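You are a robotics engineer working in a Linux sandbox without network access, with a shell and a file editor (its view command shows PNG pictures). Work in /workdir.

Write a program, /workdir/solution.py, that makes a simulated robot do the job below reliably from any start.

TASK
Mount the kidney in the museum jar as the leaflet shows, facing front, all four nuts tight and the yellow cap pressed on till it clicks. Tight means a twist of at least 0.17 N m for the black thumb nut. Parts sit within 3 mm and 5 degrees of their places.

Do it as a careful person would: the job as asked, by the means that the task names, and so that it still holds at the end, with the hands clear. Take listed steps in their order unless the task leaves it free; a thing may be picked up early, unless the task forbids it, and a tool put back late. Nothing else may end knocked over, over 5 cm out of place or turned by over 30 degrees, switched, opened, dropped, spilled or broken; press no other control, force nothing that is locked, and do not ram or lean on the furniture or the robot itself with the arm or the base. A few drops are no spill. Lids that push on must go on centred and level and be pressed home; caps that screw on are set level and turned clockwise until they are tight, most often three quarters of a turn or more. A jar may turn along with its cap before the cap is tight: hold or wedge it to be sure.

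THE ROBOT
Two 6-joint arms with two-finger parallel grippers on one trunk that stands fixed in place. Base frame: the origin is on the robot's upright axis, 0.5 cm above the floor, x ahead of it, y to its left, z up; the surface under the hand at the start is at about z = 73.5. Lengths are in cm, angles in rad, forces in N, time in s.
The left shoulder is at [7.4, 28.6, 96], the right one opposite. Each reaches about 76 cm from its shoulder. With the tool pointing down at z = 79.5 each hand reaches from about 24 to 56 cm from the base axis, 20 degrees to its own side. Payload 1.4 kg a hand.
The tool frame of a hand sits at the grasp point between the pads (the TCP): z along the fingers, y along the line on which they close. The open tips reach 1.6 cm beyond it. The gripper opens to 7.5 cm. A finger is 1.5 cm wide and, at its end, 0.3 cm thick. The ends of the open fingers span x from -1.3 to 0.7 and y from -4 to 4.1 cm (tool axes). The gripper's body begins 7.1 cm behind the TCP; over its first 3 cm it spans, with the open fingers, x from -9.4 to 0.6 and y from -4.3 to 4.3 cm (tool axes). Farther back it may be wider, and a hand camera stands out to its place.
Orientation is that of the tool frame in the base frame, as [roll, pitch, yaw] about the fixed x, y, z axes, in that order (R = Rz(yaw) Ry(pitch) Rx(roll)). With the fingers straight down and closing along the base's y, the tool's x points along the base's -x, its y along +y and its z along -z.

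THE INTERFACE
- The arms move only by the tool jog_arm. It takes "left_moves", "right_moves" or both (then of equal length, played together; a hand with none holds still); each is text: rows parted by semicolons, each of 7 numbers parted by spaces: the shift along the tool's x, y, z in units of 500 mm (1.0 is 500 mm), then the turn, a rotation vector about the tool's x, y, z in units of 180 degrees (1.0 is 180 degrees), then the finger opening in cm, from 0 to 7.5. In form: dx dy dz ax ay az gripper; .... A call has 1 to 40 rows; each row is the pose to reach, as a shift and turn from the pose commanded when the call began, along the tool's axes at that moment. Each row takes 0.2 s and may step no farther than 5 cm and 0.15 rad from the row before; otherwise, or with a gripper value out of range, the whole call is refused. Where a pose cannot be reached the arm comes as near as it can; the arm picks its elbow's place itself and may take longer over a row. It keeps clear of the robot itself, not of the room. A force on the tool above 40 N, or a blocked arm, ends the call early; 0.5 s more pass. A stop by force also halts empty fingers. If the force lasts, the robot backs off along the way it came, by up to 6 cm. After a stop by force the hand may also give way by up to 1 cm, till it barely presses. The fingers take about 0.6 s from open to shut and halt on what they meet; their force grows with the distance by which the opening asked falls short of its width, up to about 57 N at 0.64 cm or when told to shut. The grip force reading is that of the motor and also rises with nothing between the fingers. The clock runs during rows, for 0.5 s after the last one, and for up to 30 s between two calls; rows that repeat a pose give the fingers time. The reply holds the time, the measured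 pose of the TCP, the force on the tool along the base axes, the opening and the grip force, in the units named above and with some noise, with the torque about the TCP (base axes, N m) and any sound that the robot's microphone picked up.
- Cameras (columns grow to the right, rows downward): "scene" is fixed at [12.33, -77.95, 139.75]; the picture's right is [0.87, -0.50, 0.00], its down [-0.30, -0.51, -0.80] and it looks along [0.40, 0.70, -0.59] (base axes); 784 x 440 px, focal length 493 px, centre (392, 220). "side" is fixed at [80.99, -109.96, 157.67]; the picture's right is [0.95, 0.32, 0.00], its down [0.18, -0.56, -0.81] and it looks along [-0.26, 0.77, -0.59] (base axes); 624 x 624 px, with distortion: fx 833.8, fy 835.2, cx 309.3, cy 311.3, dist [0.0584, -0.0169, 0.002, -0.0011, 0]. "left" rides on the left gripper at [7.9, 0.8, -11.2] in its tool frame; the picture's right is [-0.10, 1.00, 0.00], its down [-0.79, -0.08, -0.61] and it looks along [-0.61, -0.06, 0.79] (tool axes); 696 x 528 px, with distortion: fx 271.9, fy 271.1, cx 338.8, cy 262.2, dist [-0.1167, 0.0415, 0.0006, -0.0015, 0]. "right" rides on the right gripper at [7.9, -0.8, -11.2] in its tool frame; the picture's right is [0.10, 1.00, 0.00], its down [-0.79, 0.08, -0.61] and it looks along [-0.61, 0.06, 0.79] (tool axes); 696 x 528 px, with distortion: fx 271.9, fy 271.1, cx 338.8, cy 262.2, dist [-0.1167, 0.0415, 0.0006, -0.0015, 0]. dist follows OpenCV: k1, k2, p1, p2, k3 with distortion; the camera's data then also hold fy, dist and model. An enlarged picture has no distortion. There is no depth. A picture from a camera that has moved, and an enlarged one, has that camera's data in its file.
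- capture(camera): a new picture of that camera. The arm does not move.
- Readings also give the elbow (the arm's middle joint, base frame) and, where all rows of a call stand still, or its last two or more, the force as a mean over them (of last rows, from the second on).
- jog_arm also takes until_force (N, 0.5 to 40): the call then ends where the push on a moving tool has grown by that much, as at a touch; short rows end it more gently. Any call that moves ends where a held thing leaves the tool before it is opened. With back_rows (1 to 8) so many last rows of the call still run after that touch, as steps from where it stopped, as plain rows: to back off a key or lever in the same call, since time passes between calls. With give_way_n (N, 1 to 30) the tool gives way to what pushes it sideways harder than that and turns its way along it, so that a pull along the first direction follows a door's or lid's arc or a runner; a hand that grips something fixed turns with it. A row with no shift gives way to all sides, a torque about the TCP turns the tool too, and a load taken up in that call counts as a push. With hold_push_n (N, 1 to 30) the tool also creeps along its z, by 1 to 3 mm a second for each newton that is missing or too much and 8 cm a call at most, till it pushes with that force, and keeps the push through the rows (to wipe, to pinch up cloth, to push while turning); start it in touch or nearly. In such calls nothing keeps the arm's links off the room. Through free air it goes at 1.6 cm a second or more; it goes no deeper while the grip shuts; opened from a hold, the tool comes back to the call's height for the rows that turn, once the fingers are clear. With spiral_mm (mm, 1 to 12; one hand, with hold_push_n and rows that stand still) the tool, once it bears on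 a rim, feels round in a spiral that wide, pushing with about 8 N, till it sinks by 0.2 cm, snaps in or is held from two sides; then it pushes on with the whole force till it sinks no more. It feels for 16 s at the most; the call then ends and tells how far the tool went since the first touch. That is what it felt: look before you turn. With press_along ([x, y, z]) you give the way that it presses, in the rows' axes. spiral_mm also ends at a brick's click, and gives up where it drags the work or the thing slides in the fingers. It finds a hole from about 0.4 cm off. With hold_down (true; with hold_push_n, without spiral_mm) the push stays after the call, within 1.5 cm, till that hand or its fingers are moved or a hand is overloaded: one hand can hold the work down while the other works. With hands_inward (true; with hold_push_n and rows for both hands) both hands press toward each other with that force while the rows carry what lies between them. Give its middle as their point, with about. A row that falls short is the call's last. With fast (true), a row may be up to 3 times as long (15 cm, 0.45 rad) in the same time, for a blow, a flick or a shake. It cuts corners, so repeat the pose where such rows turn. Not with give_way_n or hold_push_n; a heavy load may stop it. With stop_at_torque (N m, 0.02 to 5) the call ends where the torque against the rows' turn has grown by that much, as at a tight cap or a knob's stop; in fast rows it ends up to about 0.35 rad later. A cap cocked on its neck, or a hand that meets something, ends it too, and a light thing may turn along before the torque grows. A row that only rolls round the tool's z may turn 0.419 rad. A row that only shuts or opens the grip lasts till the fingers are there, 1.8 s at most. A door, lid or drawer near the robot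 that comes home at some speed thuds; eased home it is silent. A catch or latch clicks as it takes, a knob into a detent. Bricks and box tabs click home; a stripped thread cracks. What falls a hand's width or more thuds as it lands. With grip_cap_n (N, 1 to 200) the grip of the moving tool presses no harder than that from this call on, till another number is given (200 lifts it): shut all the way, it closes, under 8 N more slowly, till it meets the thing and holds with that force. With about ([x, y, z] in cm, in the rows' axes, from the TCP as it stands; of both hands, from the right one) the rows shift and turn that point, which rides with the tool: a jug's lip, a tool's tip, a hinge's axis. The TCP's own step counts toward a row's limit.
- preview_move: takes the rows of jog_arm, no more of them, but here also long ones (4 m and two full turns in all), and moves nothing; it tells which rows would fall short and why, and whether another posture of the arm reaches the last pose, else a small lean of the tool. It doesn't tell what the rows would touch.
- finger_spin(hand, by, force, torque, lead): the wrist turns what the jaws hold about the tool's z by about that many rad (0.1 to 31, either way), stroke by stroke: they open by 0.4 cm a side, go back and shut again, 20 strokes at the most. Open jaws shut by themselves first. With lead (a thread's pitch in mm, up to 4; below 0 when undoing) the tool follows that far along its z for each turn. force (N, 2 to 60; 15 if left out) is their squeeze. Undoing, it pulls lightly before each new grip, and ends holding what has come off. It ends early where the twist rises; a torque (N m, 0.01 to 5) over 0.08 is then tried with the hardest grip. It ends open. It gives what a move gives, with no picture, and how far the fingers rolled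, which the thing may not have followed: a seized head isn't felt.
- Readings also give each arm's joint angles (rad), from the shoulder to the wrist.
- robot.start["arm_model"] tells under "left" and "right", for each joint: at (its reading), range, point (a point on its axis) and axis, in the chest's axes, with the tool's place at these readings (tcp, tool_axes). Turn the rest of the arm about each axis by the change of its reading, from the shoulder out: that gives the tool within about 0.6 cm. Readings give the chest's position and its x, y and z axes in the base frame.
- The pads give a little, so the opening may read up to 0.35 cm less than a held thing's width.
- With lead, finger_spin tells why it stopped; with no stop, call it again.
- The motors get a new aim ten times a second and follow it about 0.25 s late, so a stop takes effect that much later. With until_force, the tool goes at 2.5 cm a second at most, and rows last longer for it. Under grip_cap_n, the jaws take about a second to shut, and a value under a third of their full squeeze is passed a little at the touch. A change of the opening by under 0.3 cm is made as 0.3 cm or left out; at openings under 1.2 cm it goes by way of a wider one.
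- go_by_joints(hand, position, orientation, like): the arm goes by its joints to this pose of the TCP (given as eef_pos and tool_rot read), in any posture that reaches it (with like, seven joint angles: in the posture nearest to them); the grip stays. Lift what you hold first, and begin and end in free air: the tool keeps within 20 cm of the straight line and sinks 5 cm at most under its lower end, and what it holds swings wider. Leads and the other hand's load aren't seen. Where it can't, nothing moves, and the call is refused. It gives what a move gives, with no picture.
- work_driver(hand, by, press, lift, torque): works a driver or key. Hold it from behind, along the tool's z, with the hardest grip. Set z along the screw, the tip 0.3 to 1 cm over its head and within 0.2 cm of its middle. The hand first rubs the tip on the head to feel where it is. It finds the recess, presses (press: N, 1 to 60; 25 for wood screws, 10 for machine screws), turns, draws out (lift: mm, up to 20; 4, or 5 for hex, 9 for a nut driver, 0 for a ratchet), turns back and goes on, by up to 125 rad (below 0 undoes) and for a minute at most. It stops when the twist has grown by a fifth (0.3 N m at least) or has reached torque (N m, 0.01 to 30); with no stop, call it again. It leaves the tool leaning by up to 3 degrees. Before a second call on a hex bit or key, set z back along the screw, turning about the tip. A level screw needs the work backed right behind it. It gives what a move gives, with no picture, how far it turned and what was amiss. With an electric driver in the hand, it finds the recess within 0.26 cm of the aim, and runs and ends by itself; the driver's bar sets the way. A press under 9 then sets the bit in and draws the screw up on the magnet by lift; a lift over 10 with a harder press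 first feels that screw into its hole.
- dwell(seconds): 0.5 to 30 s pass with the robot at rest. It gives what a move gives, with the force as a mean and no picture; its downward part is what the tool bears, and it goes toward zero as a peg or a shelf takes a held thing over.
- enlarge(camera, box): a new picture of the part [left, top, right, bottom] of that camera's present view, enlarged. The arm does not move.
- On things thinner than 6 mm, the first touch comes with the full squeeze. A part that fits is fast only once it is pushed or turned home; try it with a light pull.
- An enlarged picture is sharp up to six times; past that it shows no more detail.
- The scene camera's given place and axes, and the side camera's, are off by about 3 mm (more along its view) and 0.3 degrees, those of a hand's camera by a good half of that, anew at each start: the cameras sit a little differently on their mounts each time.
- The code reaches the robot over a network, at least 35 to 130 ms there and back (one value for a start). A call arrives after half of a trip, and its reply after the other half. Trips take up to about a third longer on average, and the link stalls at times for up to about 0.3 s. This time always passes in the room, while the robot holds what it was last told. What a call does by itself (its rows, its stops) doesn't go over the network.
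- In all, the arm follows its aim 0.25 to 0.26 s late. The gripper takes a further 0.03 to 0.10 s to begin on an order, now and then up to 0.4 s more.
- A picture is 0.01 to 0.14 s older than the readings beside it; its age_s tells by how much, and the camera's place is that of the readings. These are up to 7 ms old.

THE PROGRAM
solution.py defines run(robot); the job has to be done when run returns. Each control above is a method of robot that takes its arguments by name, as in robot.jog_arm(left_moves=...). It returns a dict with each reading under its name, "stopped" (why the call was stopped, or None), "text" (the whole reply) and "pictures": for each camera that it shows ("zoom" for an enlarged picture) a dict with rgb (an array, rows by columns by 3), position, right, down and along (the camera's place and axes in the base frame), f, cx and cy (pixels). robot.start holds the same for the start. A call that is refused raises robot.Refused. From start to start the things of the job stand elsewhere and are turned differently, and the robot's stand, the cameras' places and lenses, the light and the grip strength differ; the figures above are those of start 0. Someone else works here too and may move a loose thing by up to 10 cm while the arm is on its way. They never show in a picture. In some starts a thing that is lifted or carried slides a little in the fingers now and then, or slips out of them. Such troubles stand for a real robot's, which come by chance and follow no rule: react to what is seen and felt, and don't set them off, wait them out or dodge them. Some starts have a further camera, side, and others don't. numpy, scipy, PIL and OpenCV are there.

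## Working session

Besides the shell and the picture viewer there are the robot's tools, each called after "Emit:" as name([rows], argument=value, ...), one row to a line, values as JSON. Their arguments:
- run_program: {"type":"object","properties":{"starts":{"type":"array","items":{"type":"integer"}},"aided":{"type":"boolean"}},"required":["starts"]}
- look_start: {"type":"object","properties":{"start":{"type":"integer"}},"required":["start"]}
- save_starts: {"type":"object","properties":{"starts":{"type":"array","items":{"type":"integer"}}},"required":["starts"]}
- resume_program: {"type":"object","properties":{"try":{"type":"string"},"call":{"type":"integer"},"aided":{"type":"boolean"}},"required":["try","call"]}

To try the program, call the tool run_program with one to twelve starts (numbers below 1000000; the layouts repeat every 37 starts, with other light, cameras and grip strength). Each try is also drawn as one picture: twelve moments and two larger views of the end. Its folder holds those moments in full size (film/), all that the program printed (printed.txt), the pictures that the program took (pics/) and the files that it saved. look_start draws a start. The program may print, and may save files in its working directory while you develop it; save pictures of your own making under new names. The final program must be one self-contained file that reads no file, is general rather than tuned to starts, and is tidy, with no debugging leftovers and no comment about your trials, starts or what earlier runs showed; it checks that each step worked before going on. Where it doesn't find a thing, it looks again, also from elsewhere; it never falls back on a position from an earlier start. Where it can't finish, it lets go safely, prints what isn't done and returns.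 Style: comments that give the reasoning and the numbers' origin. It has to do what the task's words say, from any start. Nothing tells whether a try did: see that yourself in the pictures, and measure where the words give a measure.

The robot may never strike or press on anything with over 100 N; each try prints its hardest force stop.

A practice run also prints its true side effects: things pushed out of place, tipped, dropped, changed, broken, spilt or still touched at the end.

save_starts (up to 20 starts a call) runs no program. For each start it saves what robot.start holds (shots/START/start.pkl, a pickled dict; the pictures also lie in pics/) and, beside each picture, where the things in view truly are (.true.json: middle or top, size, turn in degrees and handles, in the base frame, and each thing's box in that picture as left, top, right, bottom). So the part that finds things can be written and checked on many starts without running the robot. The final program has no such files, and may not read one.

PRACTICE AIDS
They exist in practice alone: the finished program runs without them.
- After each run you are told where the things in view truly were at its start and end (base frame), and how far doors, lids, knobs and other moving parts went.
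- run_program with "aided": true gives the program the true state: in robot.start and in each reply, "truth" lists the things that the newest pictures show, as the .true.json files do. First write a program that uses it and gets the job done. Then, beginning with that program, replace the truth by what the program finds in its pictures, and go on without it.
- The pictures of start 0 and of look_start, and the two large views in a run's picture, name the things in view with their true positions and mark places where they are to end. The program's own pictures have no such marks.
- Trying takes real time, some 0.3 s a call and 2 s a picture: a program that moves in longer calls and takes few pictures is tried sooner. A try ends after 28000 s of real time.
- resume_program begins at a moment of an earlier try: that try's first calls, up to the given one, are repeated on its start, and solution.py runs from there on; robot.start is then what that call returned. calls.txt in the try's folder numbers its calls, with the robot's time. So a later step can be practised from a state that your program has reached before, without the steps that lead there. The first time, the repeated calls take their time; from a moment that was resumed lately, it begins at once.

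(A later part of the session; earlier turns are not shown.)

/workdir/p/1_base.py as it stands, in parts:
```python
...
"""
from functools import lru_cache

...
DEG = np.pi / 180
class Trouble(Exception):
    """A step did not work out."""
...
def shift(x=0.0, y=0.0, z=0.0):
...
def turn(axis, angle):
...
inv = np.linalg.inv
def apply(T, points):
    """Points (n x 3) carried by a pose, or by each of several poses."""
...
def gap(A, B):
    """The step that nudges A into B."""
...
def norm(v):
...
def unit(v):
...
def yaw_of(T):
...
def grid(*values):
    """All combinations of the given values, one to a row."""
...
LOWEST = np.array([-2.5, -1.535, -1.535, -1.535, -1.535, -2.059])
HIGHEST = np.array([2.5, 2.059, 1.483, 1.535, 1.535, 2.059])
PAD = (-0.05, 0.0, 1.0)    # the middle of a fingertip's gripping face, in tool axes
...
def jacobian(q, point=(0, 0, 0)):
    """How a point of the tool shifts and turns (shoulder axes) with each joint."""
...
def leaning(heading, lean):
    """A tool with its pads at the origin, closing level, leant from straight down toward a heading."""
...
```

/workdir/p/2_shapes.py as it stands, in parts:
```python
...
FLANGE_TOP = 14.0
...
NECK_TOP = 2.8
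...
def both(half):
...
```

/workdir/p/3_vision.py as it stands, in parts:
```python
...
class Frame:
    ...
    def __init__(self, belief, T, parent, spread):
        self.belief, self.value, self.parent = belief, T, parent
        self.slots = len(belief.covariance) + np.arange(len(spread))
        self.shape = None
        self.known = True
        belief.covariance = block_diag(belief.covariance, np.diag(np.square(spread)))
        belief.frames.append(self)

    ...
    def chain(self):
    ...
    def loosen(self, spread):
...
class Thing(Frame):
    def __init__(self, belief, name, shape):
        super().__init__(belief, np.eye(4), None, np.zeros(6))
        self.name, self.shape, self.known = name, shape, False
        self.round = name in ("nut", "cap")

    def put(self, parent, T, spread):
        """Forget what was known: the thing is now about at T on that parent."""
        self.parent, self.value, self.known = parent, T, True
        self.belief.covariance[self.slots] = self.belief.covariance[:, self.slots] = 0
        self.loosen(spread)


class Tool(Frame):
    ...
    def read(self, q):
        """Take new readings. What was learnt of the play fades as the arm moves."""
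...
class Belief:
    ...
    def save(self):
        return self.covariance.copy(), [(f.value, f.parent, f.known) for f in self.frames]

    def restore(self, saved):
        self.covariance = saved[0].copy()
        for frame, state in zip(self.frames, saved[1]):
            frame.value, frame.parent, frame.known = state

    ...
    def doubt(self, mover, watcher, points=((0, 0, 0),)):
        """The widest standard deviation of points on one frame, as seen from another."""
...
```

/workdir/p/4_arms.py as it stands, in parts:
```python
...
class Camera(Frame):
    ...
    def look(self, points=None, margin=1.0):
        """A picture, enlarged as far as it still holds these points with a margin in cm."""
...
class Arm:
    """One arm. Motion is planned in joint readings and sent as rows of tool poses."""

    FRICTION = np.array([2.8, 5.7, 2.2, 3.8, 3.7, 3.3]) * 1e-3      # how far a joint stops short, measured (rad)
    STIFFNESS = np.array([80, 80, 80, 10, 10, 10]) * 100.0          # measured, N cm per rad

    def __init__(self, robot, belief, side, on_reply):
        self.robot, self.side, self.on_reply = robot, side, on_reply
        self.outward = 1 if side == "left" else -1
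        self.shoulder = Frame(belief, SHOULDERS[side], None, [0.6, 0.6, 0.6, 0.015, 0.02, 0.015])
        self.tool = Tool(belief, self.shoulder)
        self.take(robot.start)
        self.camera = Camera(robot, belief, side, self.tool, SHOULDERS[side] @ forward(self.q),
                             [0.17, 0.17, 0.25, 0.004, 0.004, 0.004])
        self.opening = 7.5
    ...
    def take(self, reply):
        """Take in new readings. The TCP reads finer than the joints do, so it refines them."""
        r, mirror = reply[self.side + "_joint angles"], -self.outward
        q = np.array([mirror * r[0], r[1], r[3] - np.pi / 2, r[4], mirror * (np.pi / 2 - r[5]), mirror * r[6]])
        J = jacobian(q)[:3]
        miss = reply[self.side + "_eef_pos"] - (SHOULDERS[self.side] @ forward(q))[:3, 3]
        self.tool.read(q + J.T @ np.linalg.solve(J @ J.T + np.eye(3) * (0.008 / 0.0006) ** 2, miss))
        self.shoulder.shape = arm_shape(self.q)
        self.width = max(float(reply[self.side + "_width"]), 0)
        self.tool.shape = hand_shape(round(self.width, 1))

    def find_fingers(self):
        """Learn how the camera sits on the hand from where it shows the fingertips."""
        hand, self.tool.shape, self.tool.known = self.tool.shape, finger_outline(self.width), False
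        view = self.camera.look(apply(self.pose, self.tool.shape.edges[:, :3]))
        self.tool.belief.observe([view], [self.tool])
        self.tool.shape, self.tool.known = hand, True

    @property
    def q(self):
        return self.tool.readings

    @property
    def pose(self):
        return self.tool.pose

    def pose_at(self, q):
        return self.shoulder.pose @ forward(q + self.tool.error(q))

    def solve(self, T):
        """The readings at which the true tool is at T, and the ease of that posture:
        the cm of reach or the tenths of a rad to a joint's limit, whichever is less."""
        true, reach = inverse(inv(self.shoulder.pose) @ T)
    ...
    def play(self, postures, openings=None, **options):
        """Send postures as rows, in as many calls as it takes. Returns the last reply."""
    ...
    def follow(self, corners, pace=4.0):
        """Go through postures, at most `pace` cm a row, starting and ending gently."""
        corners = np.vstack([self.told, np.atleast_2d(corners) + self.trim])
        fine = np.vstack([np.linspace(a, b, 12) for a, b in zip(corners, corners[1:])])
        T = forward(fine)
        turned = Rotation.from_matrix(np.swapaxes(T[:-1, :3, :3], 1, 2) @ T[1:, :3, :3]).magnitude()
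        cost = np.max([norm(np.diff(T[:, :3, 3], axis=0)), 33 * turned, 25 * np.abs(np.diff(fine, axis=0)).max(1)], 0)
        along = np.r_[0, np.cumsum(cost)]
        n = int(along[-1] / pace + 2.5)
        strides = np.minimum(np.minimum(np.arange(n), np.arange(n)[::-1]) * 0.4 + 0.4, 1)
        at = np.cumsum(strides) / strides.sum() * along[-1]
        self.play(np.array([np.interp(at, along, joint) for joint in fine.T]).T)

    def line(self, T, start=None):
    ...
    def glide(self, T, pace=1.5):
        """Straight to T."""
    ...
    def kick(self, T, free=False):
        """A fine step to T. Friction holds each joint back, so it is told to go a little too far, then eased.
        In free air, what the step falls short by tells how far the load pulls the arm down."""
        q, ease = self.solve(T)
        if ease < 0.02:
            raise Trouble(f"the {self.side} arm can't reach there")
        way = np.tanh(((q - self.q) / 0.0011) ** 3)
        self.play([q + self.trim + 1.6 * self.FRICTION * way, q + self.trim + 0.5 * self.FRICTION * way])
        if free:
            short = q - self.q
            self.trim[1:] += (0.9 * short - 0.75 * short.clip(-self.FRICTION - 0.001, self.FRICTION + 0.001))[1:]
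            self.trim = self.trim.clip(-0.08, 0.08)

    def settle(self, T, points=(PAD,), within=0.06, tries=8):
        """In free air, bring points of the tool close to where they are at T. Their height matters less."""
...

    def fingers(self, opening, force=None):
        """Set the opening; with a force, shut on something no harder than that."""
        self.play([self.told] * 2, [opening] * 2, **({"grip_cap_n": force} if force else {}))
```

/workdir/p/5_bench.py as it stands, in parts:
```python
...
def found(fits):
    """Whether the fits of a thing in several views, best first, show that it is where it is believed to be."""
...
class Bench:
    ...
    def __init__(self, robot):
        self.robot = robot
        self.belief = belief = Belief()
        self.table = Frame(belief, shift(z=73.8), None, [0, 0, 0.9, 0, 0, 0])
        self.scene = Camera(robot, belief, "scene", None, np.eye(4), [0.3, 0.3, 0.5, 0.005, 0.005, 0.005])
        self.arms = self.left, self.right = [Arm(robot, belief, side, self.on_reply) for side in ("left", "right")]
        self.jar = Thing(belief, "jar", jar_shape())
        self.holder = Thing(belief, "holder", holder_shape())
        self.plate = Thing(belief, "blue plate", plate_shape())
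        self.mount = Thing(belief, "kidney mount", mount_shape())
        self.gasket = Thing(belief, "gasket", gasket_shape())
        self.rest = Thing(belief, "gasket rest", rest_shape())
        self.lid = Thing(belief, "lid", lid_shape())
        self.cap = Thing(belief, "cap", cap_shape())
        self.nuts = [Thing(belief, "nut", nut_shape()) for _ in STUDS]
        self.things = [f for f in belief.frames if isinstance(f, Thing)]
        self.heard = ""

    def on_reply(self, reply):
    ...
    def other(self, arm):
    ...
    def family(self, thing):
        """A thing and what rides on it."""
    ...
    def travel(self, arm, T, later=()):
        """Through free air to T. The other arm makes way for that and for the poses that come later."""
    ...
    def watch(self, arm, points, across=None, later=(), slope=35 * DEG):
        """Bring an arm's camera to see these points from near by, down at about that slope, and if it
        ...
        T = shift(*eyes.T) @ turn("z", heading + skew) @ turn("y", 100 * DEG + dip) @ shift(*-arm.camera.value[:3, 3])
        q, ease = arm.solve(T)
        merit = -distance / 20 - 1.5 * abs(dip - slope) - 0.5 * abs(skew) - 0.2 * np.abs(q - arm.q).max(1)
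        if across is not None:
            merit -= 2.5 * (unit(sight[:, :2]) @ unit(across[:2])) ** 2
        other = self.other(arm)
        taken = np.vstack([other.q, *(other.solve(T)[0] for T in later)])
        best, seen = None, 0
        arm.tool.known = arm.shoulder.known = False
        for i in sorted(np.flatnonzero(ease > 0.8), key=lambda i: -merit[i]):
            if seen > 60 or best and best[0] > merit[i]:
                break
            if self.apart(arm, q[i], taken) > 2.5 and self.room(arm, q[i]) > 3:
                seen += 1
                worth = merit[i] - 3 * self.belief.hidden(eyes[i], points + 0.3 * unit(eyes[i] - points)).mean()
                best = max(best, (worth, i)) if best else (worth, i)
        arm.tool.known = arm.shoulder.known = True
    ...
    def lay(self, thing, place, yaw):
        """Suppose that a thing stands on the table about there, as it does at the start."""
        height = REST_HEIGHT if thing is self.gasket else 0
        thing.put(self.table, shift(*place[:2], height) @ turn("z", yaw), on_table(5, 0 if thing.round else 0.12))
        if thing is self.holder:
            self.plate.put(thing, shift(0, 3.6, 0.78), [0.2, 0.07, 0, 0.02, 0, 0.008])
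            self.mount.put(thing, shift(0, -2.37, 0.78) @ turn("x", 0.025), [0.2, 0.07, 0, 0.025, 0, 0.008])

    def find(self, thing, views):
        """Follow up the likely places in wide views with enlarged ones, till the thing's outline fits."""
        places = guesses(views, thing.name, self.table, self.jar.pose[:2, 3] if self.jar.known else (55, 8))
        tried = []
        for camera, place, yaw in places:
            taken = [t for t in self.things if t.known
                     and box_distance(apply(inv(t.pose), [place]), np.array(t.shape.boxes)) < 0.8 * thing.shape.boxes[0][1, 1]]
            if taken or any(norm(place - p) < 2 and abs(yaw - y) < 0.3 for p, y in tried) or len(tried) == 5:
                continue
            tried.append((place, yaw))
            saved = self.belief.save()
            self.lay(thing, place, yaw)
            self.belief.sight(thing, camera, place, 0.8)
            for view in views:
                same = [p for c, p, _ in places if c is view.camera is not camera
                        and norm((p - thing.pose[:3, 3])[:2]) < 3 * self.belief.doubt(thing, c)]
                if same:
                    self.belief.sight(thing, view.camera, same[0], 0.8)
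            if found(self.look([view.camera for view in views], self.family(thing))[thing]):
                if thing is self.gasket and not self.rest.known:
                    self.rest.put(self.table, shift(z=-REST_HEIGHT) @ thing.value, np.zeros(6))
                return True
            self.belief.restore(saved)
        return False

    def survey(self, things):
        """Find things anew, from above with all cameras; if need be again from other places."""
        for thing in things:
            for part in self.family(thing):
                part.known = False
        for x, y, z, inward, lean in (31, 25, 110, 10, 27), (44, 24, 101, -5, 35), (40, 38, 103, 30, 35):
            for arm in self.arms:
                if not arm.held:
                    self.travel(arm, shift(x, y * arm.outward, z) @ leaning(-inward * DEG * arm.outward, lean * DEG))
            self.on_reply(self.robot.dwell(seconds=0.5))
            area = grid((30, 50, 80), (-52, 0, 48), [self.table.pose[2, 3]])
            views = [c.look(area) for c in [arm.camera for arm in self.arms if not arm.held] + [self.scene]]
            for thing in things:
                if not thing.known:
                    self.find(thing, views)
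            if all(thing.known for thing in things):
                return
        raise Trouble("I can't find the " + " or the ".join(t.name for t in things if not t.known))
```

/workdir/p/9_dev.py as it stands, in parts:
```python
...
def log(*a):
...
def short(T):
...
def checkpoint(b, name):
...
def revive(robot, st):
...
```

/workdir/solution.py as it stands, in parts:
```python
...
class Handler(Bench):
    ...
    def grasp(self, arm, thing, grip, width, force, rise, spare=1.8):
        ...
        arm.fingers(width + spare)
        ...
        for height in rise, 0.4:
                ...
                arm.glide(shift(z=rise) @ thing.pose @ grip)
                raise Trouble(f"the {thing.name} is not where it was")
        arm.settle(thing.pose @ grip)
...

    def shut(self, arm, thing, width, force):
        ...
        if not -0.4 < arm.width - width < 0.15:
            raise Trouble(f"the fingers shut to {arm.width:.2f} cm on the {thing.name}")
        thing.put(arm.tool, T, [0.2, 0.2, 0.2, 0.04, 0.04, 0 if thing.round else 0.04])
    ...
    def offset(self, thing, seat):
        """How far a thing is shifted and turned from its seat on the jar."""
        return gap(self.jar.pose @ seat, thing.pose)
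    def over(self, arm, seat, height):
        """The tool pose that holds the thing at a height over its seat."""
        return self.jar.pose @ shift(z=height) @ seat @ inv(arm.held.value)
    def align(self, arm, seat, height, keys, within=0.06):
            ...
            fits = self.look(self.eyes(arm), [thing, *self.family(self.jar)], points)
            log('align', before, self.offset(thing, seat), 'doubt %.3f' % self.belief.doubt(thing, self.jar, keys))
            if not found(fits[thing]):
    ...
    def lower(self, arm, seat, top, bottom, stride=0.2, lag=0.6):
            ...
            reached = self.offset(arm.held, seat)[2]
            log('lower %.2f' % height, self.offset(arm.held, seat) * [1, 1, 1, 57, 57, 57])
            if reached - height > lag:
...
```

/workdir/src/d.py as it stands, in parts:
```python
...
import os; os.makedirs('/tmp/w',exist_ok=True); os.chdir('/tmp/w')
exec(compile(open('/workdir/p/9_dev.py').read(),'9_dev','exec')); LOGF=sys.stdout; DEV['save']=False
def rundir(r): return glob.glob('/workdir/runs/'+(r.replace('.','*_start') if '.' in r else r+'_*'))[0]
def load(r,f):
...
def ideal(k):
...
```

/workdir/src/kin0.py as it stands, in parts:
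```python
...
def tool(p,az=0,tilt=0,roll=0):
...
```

```bash
cd /workdir && cut -c1-200 runs/023_start0/log.txt | grep -v ' o0' | tail -50; cat runs/023_start0/printed.txt | tail -5;  ./m 023 4 480 'o0*_r'
```

```text
[497 148s] nut h -0.002 (50.40 -6.96 0.00 | -0.0 -0.0 -96.1)
[500 151s]    part 74 3.38 0.0 [-6. 11. -8. 10.  9. -8.] [ 4. 11.  3.] [2.8, 0.7, -1.0] [0.01, 0.0, 0.06]
[501 152s]    part 68 3.38 0.1 [-5.  2.  2. -1.  4. -2.] [ 2.  3. -2.] [5.0, 1.1, -0.1] [-0.02, 0.04, 0.03]
[502 153s]    part 62 3.38 0.0 [-3.  9. -8.  7.  1. -5.] [-3.  5.  2.] [1.0, -0.3, -0.1] [0.01, 0.0, 0.01]
[503 153s]    part 56 3.38 0.0 [-4.  8. -6.  5.  4. -5.] [-0.  5.  2.] [1.7, 0.5, 0.1] [0.02, 0.05, 0.04]
[504 154s]    part 50 3.38 0.1 [-5.  5. -1.  2.  6. -6.] [1. 5. 3.] [0.5, -0.2, 0.2] [0.0, 0.04, 0.02]
[505 154s]    part 44 3.38 0.1 [-6.  9. -6.  4.  9. -7.] [2. 6. 5.] [1.9, -0.2, 0.0] [0.02, 0.04, 0.03]
[506 155s]    part 38 3.38 0.2 [-3.  7. -4.  6.  4. -4.] [-2.  7.  2.] [2.4, 0.8, -0.1] [-0.02, 0.04, 0.04]
[507 156s]    part 32 3.38 0.0 [-7.  4. -1.  1.  7. -6.] [1. 4. 2.] [0.4, -0.1, 0.3] [0.05, -0.02, -0.03]
[508 156s]    part 26 3.38 0.1 [-5.  5. -0.  1.  5. -6.] [-1.  5.  2.] [-0.4, 0.1, -1.1] [-0.02, 0.01, -0.02]
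[509 157s]    part 20 3.38 0.2 [-4.  3.  1.  2.  3. -3.] [-2.  6.  0.] [-0.4, 0.2, 0.4] [0.0, 0.0, 0.03]
[510 158s]    part 14 3.38 0.0 [-6. -1. -2.  4.  6. -5.] [1. 2. 2.] [-0.8, -0.8, -0.7] [0.02, -0.02, -0.01]
[511 158s]    part 8 3.38 0.1 [ -6.  -8.   8.  -5.   9. -10.] [ 3. -3.  7.] [-0.7, -1.1, 0.4] [0.02, 0.0, 0.06]
[512 159s]    part 2 3.38 0.1 [ -5.  -7.   6.  -6.   2. -10.] [-1. -5.  4.] [-1.0, -1.8, 0.9] [-0.01, -0.02, 0.01]
[513 160s]    part -4 3.38 0.1 [ -7.  -6.   8. -10.   6. -10.] [ 3. -5.  4.] [-1.3, -0.7, 0.5] [0.01, -0.01, 0.03]
[514 160s]    part -10 3.38 0.1 [-6. -5.  3. -5. -1. -8.] [-2. -6.  1.] [-0.7, 0.4, 0.5] [-0.07, -0.02, -0.03]
[515 161s]    part -16 3.38 0.0 [ -7.  -5.   3.  -3.   6. -10.] [ 1. -0.  3.] [-0.3, -1.4, 0.0] [0.0, -0.02, 0.04]
[516 161s] force 0 3.38 spring [0. 0. 0.] [-0.02, -0.03, 0.0]
[519 164s] nut h -0.008 (50.37 -6.96 0.00 | -0.0 -0.0 -96.1)
[522 172s]    part 74 2.37 57.0 [ -6.   5.  -7.  17.  22. -36.] [11. -1. 30.] [0.8, -0.4, 1.4] [-0.02, -0.1, 0.15]
[525 177s] nut h -0.001 (50.38 -6.95 0.00 | -0.0 -0.0 -96.0)
[526 181s]    part 68 2.37 57.1 [ -4.   5.  -7.  15.  18. -37.] [ 5. -3. 33.] [1.2, 0.1, 2.4] [0.0, -0.12, 0.18]
[527 184s]    part 62 2.3 56.7 [ -4.   6.  -8.  11.  21. -30.] [ 8. -1. 29.] [1.1, 0.0, -0.1] [-0.01, -0.17, 0.09]
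[528 188s]    part 56 2.25 57.1 [ -5.   5.  -6.   9.  17. -17.] [ 7.  3. 17.] [0.1, 0.4, -0.2] [-0.05, -0.34, -0.07]
[529 191s]    part 50 2.21 57.4 [ -4.   4.  -7.  16.  24. -43.] [ 0. -2. 43.] [1.1, -1.1, 0.3] [-0.06, -0.17, 0.24]
[532 196s] nut h -0.003 (50.38 -6.95 0.00 | -0.0 -0.0 -96.1)
[533 201s]    part 44 2.21 57.2 [ -5.   5.  -8.  16.  24. -46.] [-3. -1. 45.] [1.6, -0.9, 0.5] [-0.13, -0.04, 0.31]
[534 204s]    part 38 2.21 57.1 [ -5.   4.  -7.  14.  27. -48.] [-4. -1. 49.] [0.9, -0.9, 1.1] [-0.05, -0.04, 0.38]
[535 208s]    part 32 2.23 57.1 [ -8.   6. -11.  18.  35. -57.] [-5.  3. 58.] [-0.5, -1.4, 2.0] [-0.12, -0.13, 0.46]
[536 212s]    part 26 2.23 57.0 [ -7.   1.  -3.   8.  33. -56.] [-5. -1. 57.] [2.1, -0.7, 1.6] [-0.09, 0.04, 0.49]
[539 217s] nut h -0.001 (50.38 -6.94 0.00 | -0.0 -0.0 -96.2)
[540 223s]    part 20 2.23 56.8 [ -8.  -0.  -0.   4.  36. -58.] [-5.  1. 61.] [1.8, -1.6, 1.1] [0.04, 0.03, 0.52]
[541 227s]    part 14 2.23 56.0 [ -8.  -4.   5.  -0.  42. -65.] [-4.  2. 70.] [-2.0, -0.5, 2.7] [-0.03, -0.03, 0.57]
[542 231s]    part 8 2.23 56.8 [ -3.  -8.   7.   6.  44. -64.] [-4. 11. 75.] [-0.6, -1.7, 0.7] [-0.14, 0.04, 0.56]
[543 235s]    part 2 2.23 56.9 [ -1. -11.   7.  10.  51. -74.] [-6. 19. 88.] [-1.3, -1.9, 3.9] [-0.13, 0.34, 0.68]
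[546 241s] nut h -0.007 (50.11 -6.77 0.00 | -0.0 -0.0 -99.8)
[547 247s]    part -4 2.23 56.8 [ -2. -12.  12.  -6.  50. -78.] [-4. 14. 88.] [0.4, -1.4, -0.9] [-0.21, 0.27, 0.59]
[548 251s]    part -10 2.25 57.0 [  4. -13.   9.   8.  58. -74.] [ 2. 31. 94.] [-1.8, -1.5, 0.7] [0.04, 0.27, 0.73]
[549 255s]    part -16 2.25 57.3 [ 12. -14.   7.  15.  67. -74.] [  8.  43. 104.] [-3.8, 0.5, -0.2] [-0.19, 0.03, 0.64]
[550 258s] force 200 2.37 spring [-13.  20.  75.] [-0.01, 0.08, 0.07]
[553 262s] nut h -0.006 (49.58 -6.39 0.00 | -0.0 0.0 -107.5)
```

```bash
cd /workdir && cat > /tmp/a.py <<'E'
exec(open('/workdir/src/d.py').read())
leans=np.arange(20,91,5)
dy=np.arange(-60,91,5)
def rng(v,ok): 
    if not ok.any(): return '   none  '
    i=np.flatnonzero(ok); parts=np.split(i,np.flatnonzero(np.diff(i)>1)+1); return ','.join('%d..%d'%(v[p[0]],v[p[-1]]) for p in parts)
for k in range(37):
    b=ideal(k); out=[]
    for a,h in ((b.left,0),(b.right,np.pi)):
        G=shift(1.5,0,10.7)@leaning(h,leans*DEG)
        J=b.jar.pose@turn('z',dy*DEG)
        e=np.min([a.solve(J[:,None]@shift(0,1,z)@G)[1] for z in (3,9,15)],0)
        out.append('%s jar %-16s'%(a.side[0],rng(dy,(e>.8).any(1))))
        if a is b.left:
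            for l in (45,60,75): out.append('l%d %-9s'%(l,rng(dy,(e[:,leans==l]>.8).any(1))))
            H=b.holder.pose@turn('z',dy*DEG)
            e=np.min([a.solve(H[:,None]@shift(0,y,z)@G)[1] for z in (.8,4.5) for y in (-2.4,3.6)],0)
            out.append('hold %-12s'%rng(dy,(e>.8).any(1)))
            for l in (45,60,75): out.append('l%d %-9s'%(l,rng(dy,(e[:,leans==l]>.8).any(1))))
    print('%2d J(%.0f %3.0f %4.0f) H(%.0f %3.0f %4.0f)'%(k,*b.jar.pose[:2,3],yaw_of(b.jar.pose)/DEG,*b.holder.pose[:2,3],yaw_of(b.holder.pose)/DEG),' '.join(out))
E
python /tmp/a.py
```

```text
 0 J(50  -7  -96) H(70  11 -118) l jar -10..90          l45 30..90    l60 5..90     l75 -5..90    hold 60..90       l45    none   l60 80..90    l75 65..90    r jar -60..10         
 1 J(54  -7  -79) H(57  18  -66) l jar -25..90          l45    none   l60 0..85     l75 -15..90   hold -15..90      l45 -5..90    l60 -15..90   l75 -15..90   r jar -60..-10        
 2 J(54  -0  -90) H(61  24  -83) l jar -10..90          l45 25..90    l60 5..90     l75 -5..90    hold 10..90       l45 25..90    l60 15..90    l75 10..90    r jar -60..5          
 3 J(50   5  -82) H(65  22  -94) l jar -15..90          l45 -5..90    l60 -15..90   l75 -15..90   hold 20..90       l45 60..90    l60 40..90    l75 30..90    r jar -60..5          
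 4 J(51   9  -75) H(61  33  -89) l jar -20..90          l45 -10..90   l60 -20..90   l75 -20..90   hold 25..90       l45 45..90    l60 35..90    l75 25..90    r jar -60..0          
 5 J(57   3  -60) H(50  26  -52) l jar -35..90          l45 5..70     l60 -20..90   l75 -30..90   hold -50..90      l45 -40..90   l60 -35..90   l75 -30..90   r jar -60..-25        
 6 J(56   9  -90) H(67  28  -88) l jar 0..90            l45 25..90    l60 10..90    l75 0..90     hold 25..90       l45 65..90    l60 45..90    l75 30..90    r jar -60..10         
 7 J(50   1  -92) H(63  21  -81) l jar -10..90          l45 5..90     l60 -5..90    l75 -10..90   hold 5..90        l45 35..90    l60 20..90    l75 10..90    r jar -60..15         
 8 J(59  -4  -88) H(75  17 -123) l jar -10..90          l45    none   l60 25..90    l75 5..90     hold 85..90       l45    none   l60    none   l75 90..90    r jar -60..0          
 9 J(60   2  -88) H(63  27 -106) l jar -5..90           l45    none   l60 20..90    l75 5..90     hold 35..90       l45 60..90    l60 45..90    l75 40..90    r jar -60..0          
10 J(52   1  -92) H(67  20  -73) l jar -10..90          l45 15..90    l60 0..90     l75 -5..90    hold 5..90        l45 45..85    l60 20..90    l75 10..90    r jar -60..10         
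11 J(48  -8  -96) H(53  17  -93) l jar -10..90          l45 25..90    l60 0..90     l75 -10..90   hold 5..90        l45 5..90     l60 5..90     l75 5..90     r jar -60..10         
12 J(51  -7 -102) H(64  10  -82) l jar -5..90           l45 40..90    l60 15..90    l75 0..90     hold 0..90        l45 40..90    l60 20..90    l75 10..90    r jar -60..15         
13 J(51   0  -83) H(60  23  -63) l jar -20..90          l45 5..90     l60 -10..90   l75 -15..90   hold -10..90      l45 5..90     l60 -5..90    l75 -10..90   r jar -60..0          
14 J(56  -1 -102) H(66  17 -103) l jar 5..90            l45    none   l60 25..90    l75 15..90    hold 30..90       l45 75..90    l60 50..90    l75 40..90    r jar -60..15         
15 J(58  -4 -103) H(72  18  -74) l jar 5..90            l45    none   l60 35..90    l75 20..90    hold 20..90       l45    none   l60 45..85    l75 30..90    r jar -60..15         
16 J(51   2  -93) H(63  25  -75) l jar -10..90          l45 15..90    l60 0..90     l75 -5..90    hold 5..90        l45 30..90    l60 15..90    l75 10..90    r jar -60..15         
17 J(51   2  -85) H(63  24 -105) l jar -15..90          l45 5..90     l60 -10..90   l75 -15..90   hold 30..90       l45 60..90    l60 45..90    l75 40..90    r jar -60..5          
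18 J(52  -8 -103) H(64  11  -75) l jar 0..90            l45 65..75    l60 20..90    l75 5..90     hold -5..90       l45 40..80    l60 15..90    l75 5..90     r jar -60..15         
19 J(50   5  -96) H(59  24 -121) l jar -5..90           l45 10..90    l60 0..90     l75 -5..90    hold 45..90       l45 60..90    l60 50..90    l75 50..90    r jar -60..20         
20 J(53   0  -93) H(67  18 -102) l jar -5..90           l45 25..90    l60 5..90     l75 -5..90    hold 35..90       l45 80..90    l60 50..90    l75 40..90    r jar -60..10         
21 J(54  -3  -86) H(57  18 -110) l jar -15..90          l45 40..75    l60 5..90     l75 -10..90   hold 30..90       l45 40..90    l60 30..90    l75 30..90    r jar -60..0          
22 J(56  -4  -92) H(64  20  -76) l jar -10..90          l45    none   l60 15..90    l75 0..90     hold 0..90        l45 30..90    l60 15..90    l75 5..90     r jar -60..5          
23 J(53 -11  -96) H(67  12  -79) l jar -10..90          l45    none   l60 20..90    l75 5..90     hold 10..90       l45 60..70    l60 25..90    l75 15..90    r jar -60..5          
24 J(58  -7  -93) H(67  13 -106) l jar -5..90           l45    none   l60 35..90    l75 10..90    hold 35..90       l45 90..90    l60 55..90    l75 40..90    r jar -60..0          
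25 J(49  13  -81) H(56  38  -69) l jar -10..90          l45 -10..90   l60 -10..90   l75 -10..90   hold 5..90        l45 10..90    l60 5..90     l75 5..90     r jar -60..10         
26 J(51  19  -82) H(50  45  -88) l jar -5..90           l45 0..90     l60 -5..90    l75 -5..90    hold 25..90       l45 25..90    l60 30..90    l75 35..90    r jar -60..5          
27 J(60   6  -94) H(68  31  -78) l jar 5..90            l45 65..85    l60 25..90    l75 10..90    hold 20..90       l45 65..90    l60 40..90    l75 25..90    r jar -60..10         
28 J(52  -2  -98) H(69  18 -111) l jar -5..90           l45 35..90    l60 10..90    l75 0..90     hold 50..90       l45    none   l60 70..90    l75 55..90    r jar -60..15         
29 J(50  -4  -95) H(57  16 -126) l jar -10..90          l45 20..90    l60 0..90     l75 -5..90    hold 40..90       l45 55..90    l60 45..90    l75 45..90    r jar -60..10         
30 J(52  -7  -97) H(62  13 -104) l jar -10..90          l45 55..75    l60 15..90    l75 0..90     hold 20..90       l45 55..90    l60 40..90    l75 30..90    r jar -60..10         
31 J(56  -8 -102) H(64  16  -91) l jar 0..90            l45    none   l60 30..90    l75 15..90    hold 15..90       l45 45..90    l60 30..90    l75 20..90    r jar -60..10         
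32 J(51   3  -85) H(57  27 -124) l jar -15..90          l45 0..90     l60 -10..90   l75 -15..90   hold 50..90       l45 55..90    l60 50..90    l75 50..90    r jar -60..5          
33 J(50 -17 -100) H(58   2 -116) l jar -5..90           l45    none   l60 30..85    l75 5..90     hold 25..90       l45 55..90    l60 40..90    l75 30..90    r jar -60..5          
34 J(52   6  -94) H(60  32 -122) l jar -5..90           l45 15..90    l60 0..90     l75 0..90     hold 55..90       l45 70..90    l60 60..90    l75 55..90    r jar -60..15         
35 J(57  10  -87) H(67  35  -64) l jar 0..90            l45 25..90    l60 10..90    l75 0..90     hold 5..90        l45 45..90    l60 25..90    l75 15..90    r jar -60..5          
36 J(54   3  -95) H(67  22 -112) l jar 0..90            l45 25..90    l60 10..90    l75 0..90     hold 45..90       l45 90..90    l60 65..90    l75 50..90    r jar -60..15         
```

```bash
cd /workdir && cat > /tmp/a.py <<'E'
exec(open('/workdir/src/d.py').read())
import re
b=load('023','s061')[0]; a=b.right; nut=b.nuts[0]
P=lambda h:shift(*nut.pose[:3,3]+[0,0,1.1])@leaning(h*DEG,35*DEG)
X=[];Y=[]
for l in open(rundir('023')+'/log.txt'):
    if 'part' in l:
        v=np.array(re.findall(r'-?\d+\.?\d*',l.split('part')[1]),float)
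        q=a.solve(P(v[0]))[0]+v[3:9]/1e3
        X.append(v[3:9]/1e3); Y.append(jacobian(q).T@np.r_[v[12:15],v[15:18]*100]/100)
X=np.array(X);Y=np.array(Y)
X=X[16:]-X[:16]; Y=Y[16:]-Y[:16]
for j in range(6): print(j,(X[:,j]@Y[:,j])/(X[:,j]@X[:,j]),np.corrcoef(X[:,j],Y[:,j])[0,1], np.polyfit(X[:,j],Y[:,j],1))
E
python /tmp/a.py
```

```text
0 81.75423029669993 0.7447843156018785 [76.72  0.09]
1 23.66333374211433 -0.4191610418916448 [-75.83  -0.62]
2 25.741285298948355 0.1869683082466897 [22.68 -0.09]
3 15.277953994056505 0.5012694520971448 [28.6  -0.18]
4 5.241620296230623 0.7331921007174638 [10.93 -0.22]
5 8.744568097203553 0.9258779619852526 [11.56  0.15]
```

```bash
cd /workdir && python - <<'E'
s=open('p/3_vision.py').read()
s=s.replace('''        self.shape = None
        self.known = True
''','''        self.shape = None
        self.placed = True
''')
s=s.replace('''    @property
    def pose(self):
        return self.parent.pose @''','''    @property
    def known(self):
        return all(frame.placed for frame in self.chain())

    @property
    def pose(self):
        return self.parent.pose @''')
s=s.replace("self.name, self.shape, self.known = name, shape, False","self.name, self.shape, self.placed = name, shape, False")
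s=s.replace("self.parent, self.value, self.known = parent, T, True","self.parent, self.value, self.placed = parent, T, True")
s=s.replace("[(f.value, f.parent, f.known) for","[(f.value, f.parent, f.placed) for").replace("frame.value, frame.parent, frame.known = state","frame.value, frame.parent, frame.placed = state")
open('p/3_vision.py','w').write(s)

s=open('p/4_arms.py').read()
s=s.replace("self.tool.known","self.tool.placed")
s=s.replace('''        self.play(np.array([np.interp(at, along, joint) for joint in fine.T]).T)
''','''        self.play(np.array([np.interp(at, along, joint) for joint in fine.T]).T, fast=pace > 4.8)
''')
s=s.replace('''            self.trim = self.trim.clip(-0.08, 0.08)
''','''            self.trim = self.trim.clip(-self.MOST_TRIM, self.MOST_TRIM)
''')
s=s.replace('''          # measured, N cm per rad
''','''          # measured, N cm per rad
    MOST_TRIM = np.array([0, 0.05, 0.05, 0.08, 0.08, 0.05])         # what about 5 N at the fingers take (rad)
''')
s=s.replace('''    def fingers(self, opening, force=None):''','''    def bear(self, T, force):
        """Keep the pads at T and bear on what they touch with a force (N, base axes). The joints act
        as springs, so each is told to go beyond its place by its share of the load."""
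        q = self.solve(T)[0]
        self.follow(q + self.wind_up(q, force), 1.0)

    def wind_up(self, q, force):
        return jacobian(q, PAD)[:3].T @ force / self.STIFFNESS

    def fingers(self, opening, force=None):''')
s=s.replace('''        self.width = max(float(''','''        self.force, self.torque = (np.array(reply[self.side + key]) for key in ("_force", "_ft_torque"))
        self.width = max(float(''')
open('p/4_arms.py','w').write(s)

s=open('p/5_bench.py').read()
s=s.replace("arm.tool.known = arm.shoulder.known","arm.tool.placed = arm.shoulder.placed")
old=s[s.index("        if thing is self.holder:\n            self.plate.put"):s.index("    def find(self")]
s=s.replace(old,"\n")
s=s.replace('''        self.heard = ""
''','''        # The two sheets stand loosely in the holder's slots.
        self.plate.put(self.holder, shift(0, 3.6, 0.78), [0.2, 0.07, 0, 0.02, 0, 0.008])
        self.mount.put(self.holder, shift(0, -2.37, 0.78) @ turn("x", 0.025), [0.2, 0.07, 0, 0.025, 0, 0.008])
        self.heard = ""
''')
s=s.replace('''            for part in self.family(thing):
                part.known = False
''','''            thing.placed = False
''')
open('p/5_bench.py','w').write(s)
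s=open('p/9_dev.py').read()
s=s.replace("f.known","f.placed")
open('p/9_dev.py','w').write(s)
E
cat > p/6_hands.py <<'E'
# ---------------------------------------------------------------------------
# Handling: taking a thing, bringing it over its seat, and lowering it.
# ---------------------------------------------------------------------------

@dataclass
class Fitting:
    """How a part goes onto the jar. Heights count from its seat."""
    things: list           # any of these will do
    grips: np.ndarray      # tool poses on the part
    width: float           # of the part between the fingers
    force: float
    seats: np.ndarray      # the part's poses on the jar, all equally good
    keys: np.ndarray       # points of the part that have to meet their places
    entry: float           # the height at which it can first catch on something
    free: float            # the height at which it is let go
    rest: float = 0.0      # the height at which it then lies


def round_grips(height, leans=range(20, 61, 4)):
    """Grips on an upright round thing from every side."""
    heading, lean = grid(np.arange(-180, 180, 6) * DEG, np.array(leans) * DEG).T
    return shift(z=height) @ leaning(heading, lean)


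def merit_of(poses, ease):
    """Ease is worth having up to 3; beyond that, the more upright the tool the better."""
    return np.where(ease > 0.1, ease.clip(None, 3) - np.arccos(-poses[..., 2, 2]), -np.inf)


class Handler(Bench):
    SPARE = 1.8        # how much wider than a thing the fingers open
    RISE = 3.5         # the height from which they come down on it; the holder's slots are 2.6 deep

    def comfort(self, arm, poses, opening=None, ignoring=(), spare=0.0):
        """For each pose its ease, cut down where the arm has little clearance beyond `spare`."""
        q, ease = arm.solve(poses)
        reached = ease > 0
        if reached.any():
            room = self.room(arm, q[reached], opening, (*ignoring, self.table, self.other(arm)), load=False)
            ease[reached] = np.minimum(ease[reached], 4 * (room - spare))
        return ease

    def eyes(self, arm):
        return [arm.camera, self.other(arm).camera, self.scene]

    def ease_at_jar(self, arm, fitting, jar):
        """For each grip, its ease in fitting the part to a jar at that pose, or at each of several poses."""
        heights = np.array([fitting.free, fitting.entry + 1.5])
        poses = shift(z=heights)[:, None, None] @ fitting.seats[:, None] @ fitting.grips
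        return arm.solve(jar[..., None, None, None, :, :] @ poses)[1].min(-3).max(-2)

    def choose(self, fitting):
        """The arm, thing and grip that serve best both to take the part and to fit it."""
        options = []
        for arm in self.arms:
            at_jar = self.ease_at_jar(arm, fitting, self.jar.pose)
            for thing in fitting.things:
                poses = thing.pose @ fitting.grips
                ease = np.min([at_jar, arm.solve(shift(z=self.RISE) @ poses)[1],
                               self.comfort(arm, poses, fitting.width + self.SPARE, [thing], 0.15)], 0)
                merit = merit_of(poses, ease)
                options.append((merit.max(), arm, thing, fitting.grips[merit.argmax()]))
        merit, *choice = max(options, key=lambda option: option[0])
        log('choose', [(o[1].side[0], round(o[0], 1)) for o in options], short(choice[2]))
        if merit == -np.inf:
            raise Trouble(f"neither hand can bring the {choice[1].name} to the jar")
        return choice

    def fetch(self, fitting):
        """Come down on a part from above, looking on the way, shut the fingers on it and lift it."""
        arm, thing, grip = self.choose(fitting)
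        arm.fingers(fitting.width + self.SPARE)
        self.travel(arm, shift(z=self.RISE) @ thing.pose @ grip, [thing.pose @ grip])
        around = self.family(thing if thing.parent is self.table else thing.parent)
        for height in self.RISE, 0.4:
            arm.settle(shift(z=height) @ thing.pose @ grip, within=0.12)
            if not found(self.look([arm.camera], around)[thing]):
                raise Trouble(f"the {thing.name} is not where it was")
        arm.settle(thing.pose @ grip)
        T = inv(arm.pose) @ thing.pose
        arm.fingers(0, fitting.force)
        if not max(fitting.width - 0.42, 0.08) < arm.width < fitting.width + 0.15:
            raise Trouble(f"the fingers shut to {arm.width:.2f} cm on the {thing.name}")
        log('shut', arm.width)
        thing.put(arm.tool, T, self.slide(thing))
        arm.held = thing
        arm.glide(shift(z=self.RISE) @ arm.pose, 1.0)
        return arm

    def slide(self, thing):
        """How far a thing may shift and turn in the fingers unnoticed."""
        return np.array([0.2, 0.2, 0.2, 0.04, 0.04, 0 if thing.round else 0.04])

    def offset(self, thing, seat):
        """How far a thing is shifted and turned from its seat on the jar."""
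        return gap(self.jar.pose @ seat, thing.pose)

    def over(self, arm, seat, height):
        """The tool pose that holds the thing at a height over its seat."""
        return self.jar.pose @ shift(z=height) @ seat @ inv(arm.held.value)

    def inspect(self, arm, thing, seat, fitting):
        """Look at a part and at the top of the jar round its seat."""
        around = np.vstack([apply(self.jar.pose @ seat @ shift(*d), fitting.keys)
                            for d in grid(both(1.5), both(1.5), fitting.entry + np.array([-2.5, 0.5]))])
        fits = self.look(self.eyes(arm), list({thing: 0, **dict.fromkeys(self.family(self.jar))}),
                         np.vstack([around, apply(thing.pose, thing.shape.points)]))
        log('inspect', self.offset(thing, seat) * [1, 1, 1, 57, 57, 57], 'doubt %.3f' % self.belief.doubt(thing, self.jar, fitting.keys))
        for t in self.jar, thing:
            if not found(fits[t]):
                raise Trouble(f"I don't see the {t.name} where it should be")

    def align(self, arm, seat, fitting, height, within):
        """By sight, bring the key points of the held part to a height straight over their places."""
        thing, keys = arm.held, fitting.keys
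        for _ in range(4):
            arm.settle(self.over(arm, seat, height), apply(thing.value, keys), within)
            thing.loosen(self.slide(thing) / 4)
            self.inspect(arm, thing, seat, fitting)
            miss = apply(inv(self.jar.pose @ seat) @ thing.pose, keys) - keys
            if norm(miss[:, :2]).max() < 2 * within and abs(miss[:, 2] - height).max() < 0.25:
                return

    def lower(self, arm, seat, fitting):
        """Lower the held part by steps. The arm is soft, so a part that catches merely stays behind,
        pressing with a newton or so. Tells whether it came all the way."""
        height, stride = fitting.entry, 0.4
        while height > fitting.free - 0.3:
            height = max(height - stride, fitting.free - 0.3)
            stride = 0.4 if height > fitting.entry - 1.5 else 1.2
            arm.kick(self.over(arm, seat, height))
            reached = self.offset(arm.held, seat)[2]
            log('lower %.2f' % height, self.offset(arm.held, seat) * [1, 1, 1, 57, 57, 57])
            if reached > height + 0.6:
                break
        return reached < fitting.free + 0.3

    def place(self, arm, fitting):
        """Put the held part on its seat and let go. The arm trembles by about a millimetre as it
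        moves, which is as much as the parts allow: one that catches is lifted and tried again."""
        thing = arm.held
        ease = np.min([self.comfort(arm, self.over(arm, fitting.seats, fitting.entry + 1.5)),
                       self.comfort(arm, self.over(arm, fitting.seats, fitting.free), spare=-0.6)], 0)
        seat = fitting.seats[ease.argmax()]
        later = [self.over(arm, seat, height) for height in (fitting.entry, fitting.free)]
        self.travel(arm, self.over(arm, seat, fitting.entry + 1.5), later)
        mouth = apply(self.jar.pose @ shift(z=fitting.entry) @ seat, fitting.keys)
        self.watch(self.other(arm), np.vstack([mouth + d for d in grid(both(0.8), both(0.8), [0.3])]),
                   mouth.mean(0) - arm.camera.pose[:3, 3], later, (15 if thing.round else 30) * DEG)
        self.align(arm, seat, fitting, fitting.entry + 1.0, 0.15)
        for attempt in range(12):
            if attempt % 2 == 0:
                self.align(arm, seat, fitting, fitting.entry + 0.3, 0.08)
            arm.settle(self.over(arm, seat, fitting.entry + 0.3), apply(thing.value, fitting.keys), 0.07)
            if self.lower(arm, seat, fitting):
                break
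            arm.glide(self.over(arm, seat, fitting.entry + 0.4))
        else:
            raise Trouble(f"the {thing.name} won't go down")
        arm.fingers(arm.width + 1.0)
        thing.put(self.jar, shift(z=fitting.rest) @ seat, [0.05, 0.05, 0.3, 0.02, 0.02, 0 if thing.round else 0.01])
        arm.held = None
        self.withdraw(arm)
        self.inspect(arm, thing, seat, fitting)
        return seat

    def withdraw(self, arm):
        """Lift a hand out from among the things: straight up if it can, else drawing back as well."""
        back = unit((arm.shoulder.pose - arm.pose)[:2, 3])
        poses = np.array([shift(*back * b, up) @ arm.pose for up in (self.RISE, 2) for b in (0, 0.7, -0.7, 2, -2)])
        ease = arm.solve(poses)[1]
        arm.follow(arm.solve(poses[ease.clip(None, 0.1).argmax()])[0].clip(LOWEST, HIGHEST), 1.5)


E
cat > t4.py <<'E'
def run(robot):
    import glob
    st=pickle.load(open(sorted(glob.glob('/workdir/runs/022_start0/s0*.pkl'))[-1],'rb'))[0]
    b = revive(robot,st); a=b.right
    b.look([a.camera,b.left.camera,b.scene],b.family(b.jar)); b.withdraw(a)
    turns=turn('z',np.arange(0,360,12)*DEG)
    f=Fitting([b.cap],round_grips(1.0),2.7,15,shift(z=FLANGE_TOP+.4+NECK_TOP-1.4)@turns,np.zeros((1,3)),1.4,0.9,0.7)
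    a=b.fetch(f); checkpoint(b,'held')
    seat=b.place(a,f); checkpoint(b,'placed')
E
sed -i 's/^from functools import lru_cache/from dataclasses import dataclass\nfrom functools import lru_cache/' p/1_base.py; ./mk t4.py
```

```text
(no output)
```

Emit:
resume_program(try="022_start0", call=494)

```text
start 0: the program ran to its end; ended at 709 s after 52 calls; force stops 0; side effects: none; picture: runs/024_start0/film.png
truly, at the start (base frame, cm): blue backing plate middle [73.2, 9.0, 79.9], turned -118.0 degrees; kidney mount middle [67.0, 12.3, 79.9], turned -118.0 degrees; red fibre gasket middle [43.6, 21.0, 75.1], turned -111.0 degrees; clear jar lid middle [54.9, -39.5, 74.9], turned 77.0 degrees; black thumb nut middle [39.3, -16.7, 74.2], turned 158.0 degrees; black thumb nut middle [35.1, -21.5, 74.2], turned 26.0 degrees; black thumb nut middle [45.5, -19.0, 74.2], turned -27.0 degrees; black thumb nut middle [44.5, -24.4, 74.2], turned 146.0 degrees; yellow filler cap middle [35.7, -38.6, 74.3], turned -18.0 degrees; museum jar middle [50.3, -6.7, 81.8], turned -96.0 degrees; gasket rest middle [43.6, 21.0, 74.2], turned -111.0 degrees
truly, at the end (base frame, cm): blue backing plate middle [73.2, 9.0, 79.9], turned -118.0 degrees; kidney mount middle [67.0, 12.3, 79.9], turned -118.0 degrees; red fibre gasket middle [50.3, -6.7, 87.7], turned 84.0 degrees; clear jar lid middle [50.2, -6.7, 89.3], turned 84.0 degrees; black thumb nut middle [39.3, -16.7, 74.2], turned 158.0 degrees; black thumb nut middle [45.7, -13.1, 89.4], turned -9.0 degrees; black thumb nut middle [45.5, -19.0, 74.2], turned -27.0 degrees; black thumb nut middle [44.5, -24.4, 74.2], turned 146.0 degrees; yellow filler cap middle [50.2, -6.7, 90.3],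 turned -12.0 degrees; museum jar middle [50.3, -6.7, 81.8], turned -96.0 degrees; gasket rest middle [43.6, 21.0, 74.2], turned -111.0 degrees; plate holder middle [70.1, 10.7, 75.2], turned -118.0 degrees; leaflet middle [82.7, -30.7, 86.8], turned -103.0 degrees
```

```bash
cd /workdir && cut -c1-170 runs/024_start0/log.txt | tail -50; cat runs/024_start0/printed.txt | tail -5;  ./m 024 4 480 'o0*'
```

```text
[498 6s] o060 1.4s r:0.81/0.83/0.83/0.83 l:0.67/0.88/0.72/0.61 s:0.71/0.87/0.76/0.95 jar (50.43 -6.97 0.00 | -0.0 0.0 -96.1) d0.08; gasket (-0.01 -0.01 14.00 | 0.1 0.0 17
[499 8s] choose [('l', np.float64(-inf)), ('r', np.float64(2.6))] (0.45 0.00 1.89 | 180.0 24.0 0.0)
[504 13s] o061 0.1s r:0.98 cap (35.78 -38.89 0.00 | -0.0 0.0 180.0) d0.02
[507 15s] o062 0.1s r:0.96 cap (35.79 -38.88 0.00 | 0.0 0.0 180.0) d0.01
[510 18s] shut 2.6
[511 20s] CHECKPOINT held
[521 38s] o063 1.1s r:0.98/0.81/0.64/0.87/- l:0.94/0.72/0.66/0.84/0.86 s:0.98/0.83/0.78/0.88/0.77 cap (0.36 0.00 1.84 | -179.8 24.0 0.0) d0.02; jar (50.42 -6.98 0.00 | 0.
[521 38s] inspect [ 0.02  0.07  2.33  0.23 -0.09 -0.03] doubt 0.008
[528 49s] o064 2.2s r:0.98/0.89/0.54/0.87/- l:0.91/0.72/0.64/0.82/0.81 s:0.97/0.83/0.81/0.88/0.77 cap (0.37 0.00 1.82 | -179.5 24.2 0.0) d0.02; jar (50.42 -6.97 0.00 | 0.
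[528 49s] inspect [ 0.06  0.07  1.65  0.12 -0.45  0.03] doubt 0.008
[535 58s] lower 1.00 [-0.17 -0.05  1.36 -0.22  0.39  0.18]
[536 61s] lower 0.60 [-0.26 -0.1   1.23 -0.27  0.84 -0.1 ]
[539 65s] lower 1.00 [-0.17 -0.01  1.27 -0.29  0.59  0.03]
[540 68s] lower 0.60 [-0.16 -0.04  1.16 -0.35  0.66  0.07]
[546 74s] o065 1.2s r:0.94/0.85/0.64/0.86/- l:0.96/0.76/0.70/0.83/0.86 s:0.94/0.81/0.84/0.88/0.78 cap (-0.05 -0.11 16.04 | 0.3 0.1 -84.0) d0.47; jar (50.42 -6.97 0.00 | -
[546 74s] inspect [ 0.1  -0.06  0.24  0.27  0.1  -0.  ] doubt 0.006
[546 74s] CHECKPOINT placed
```

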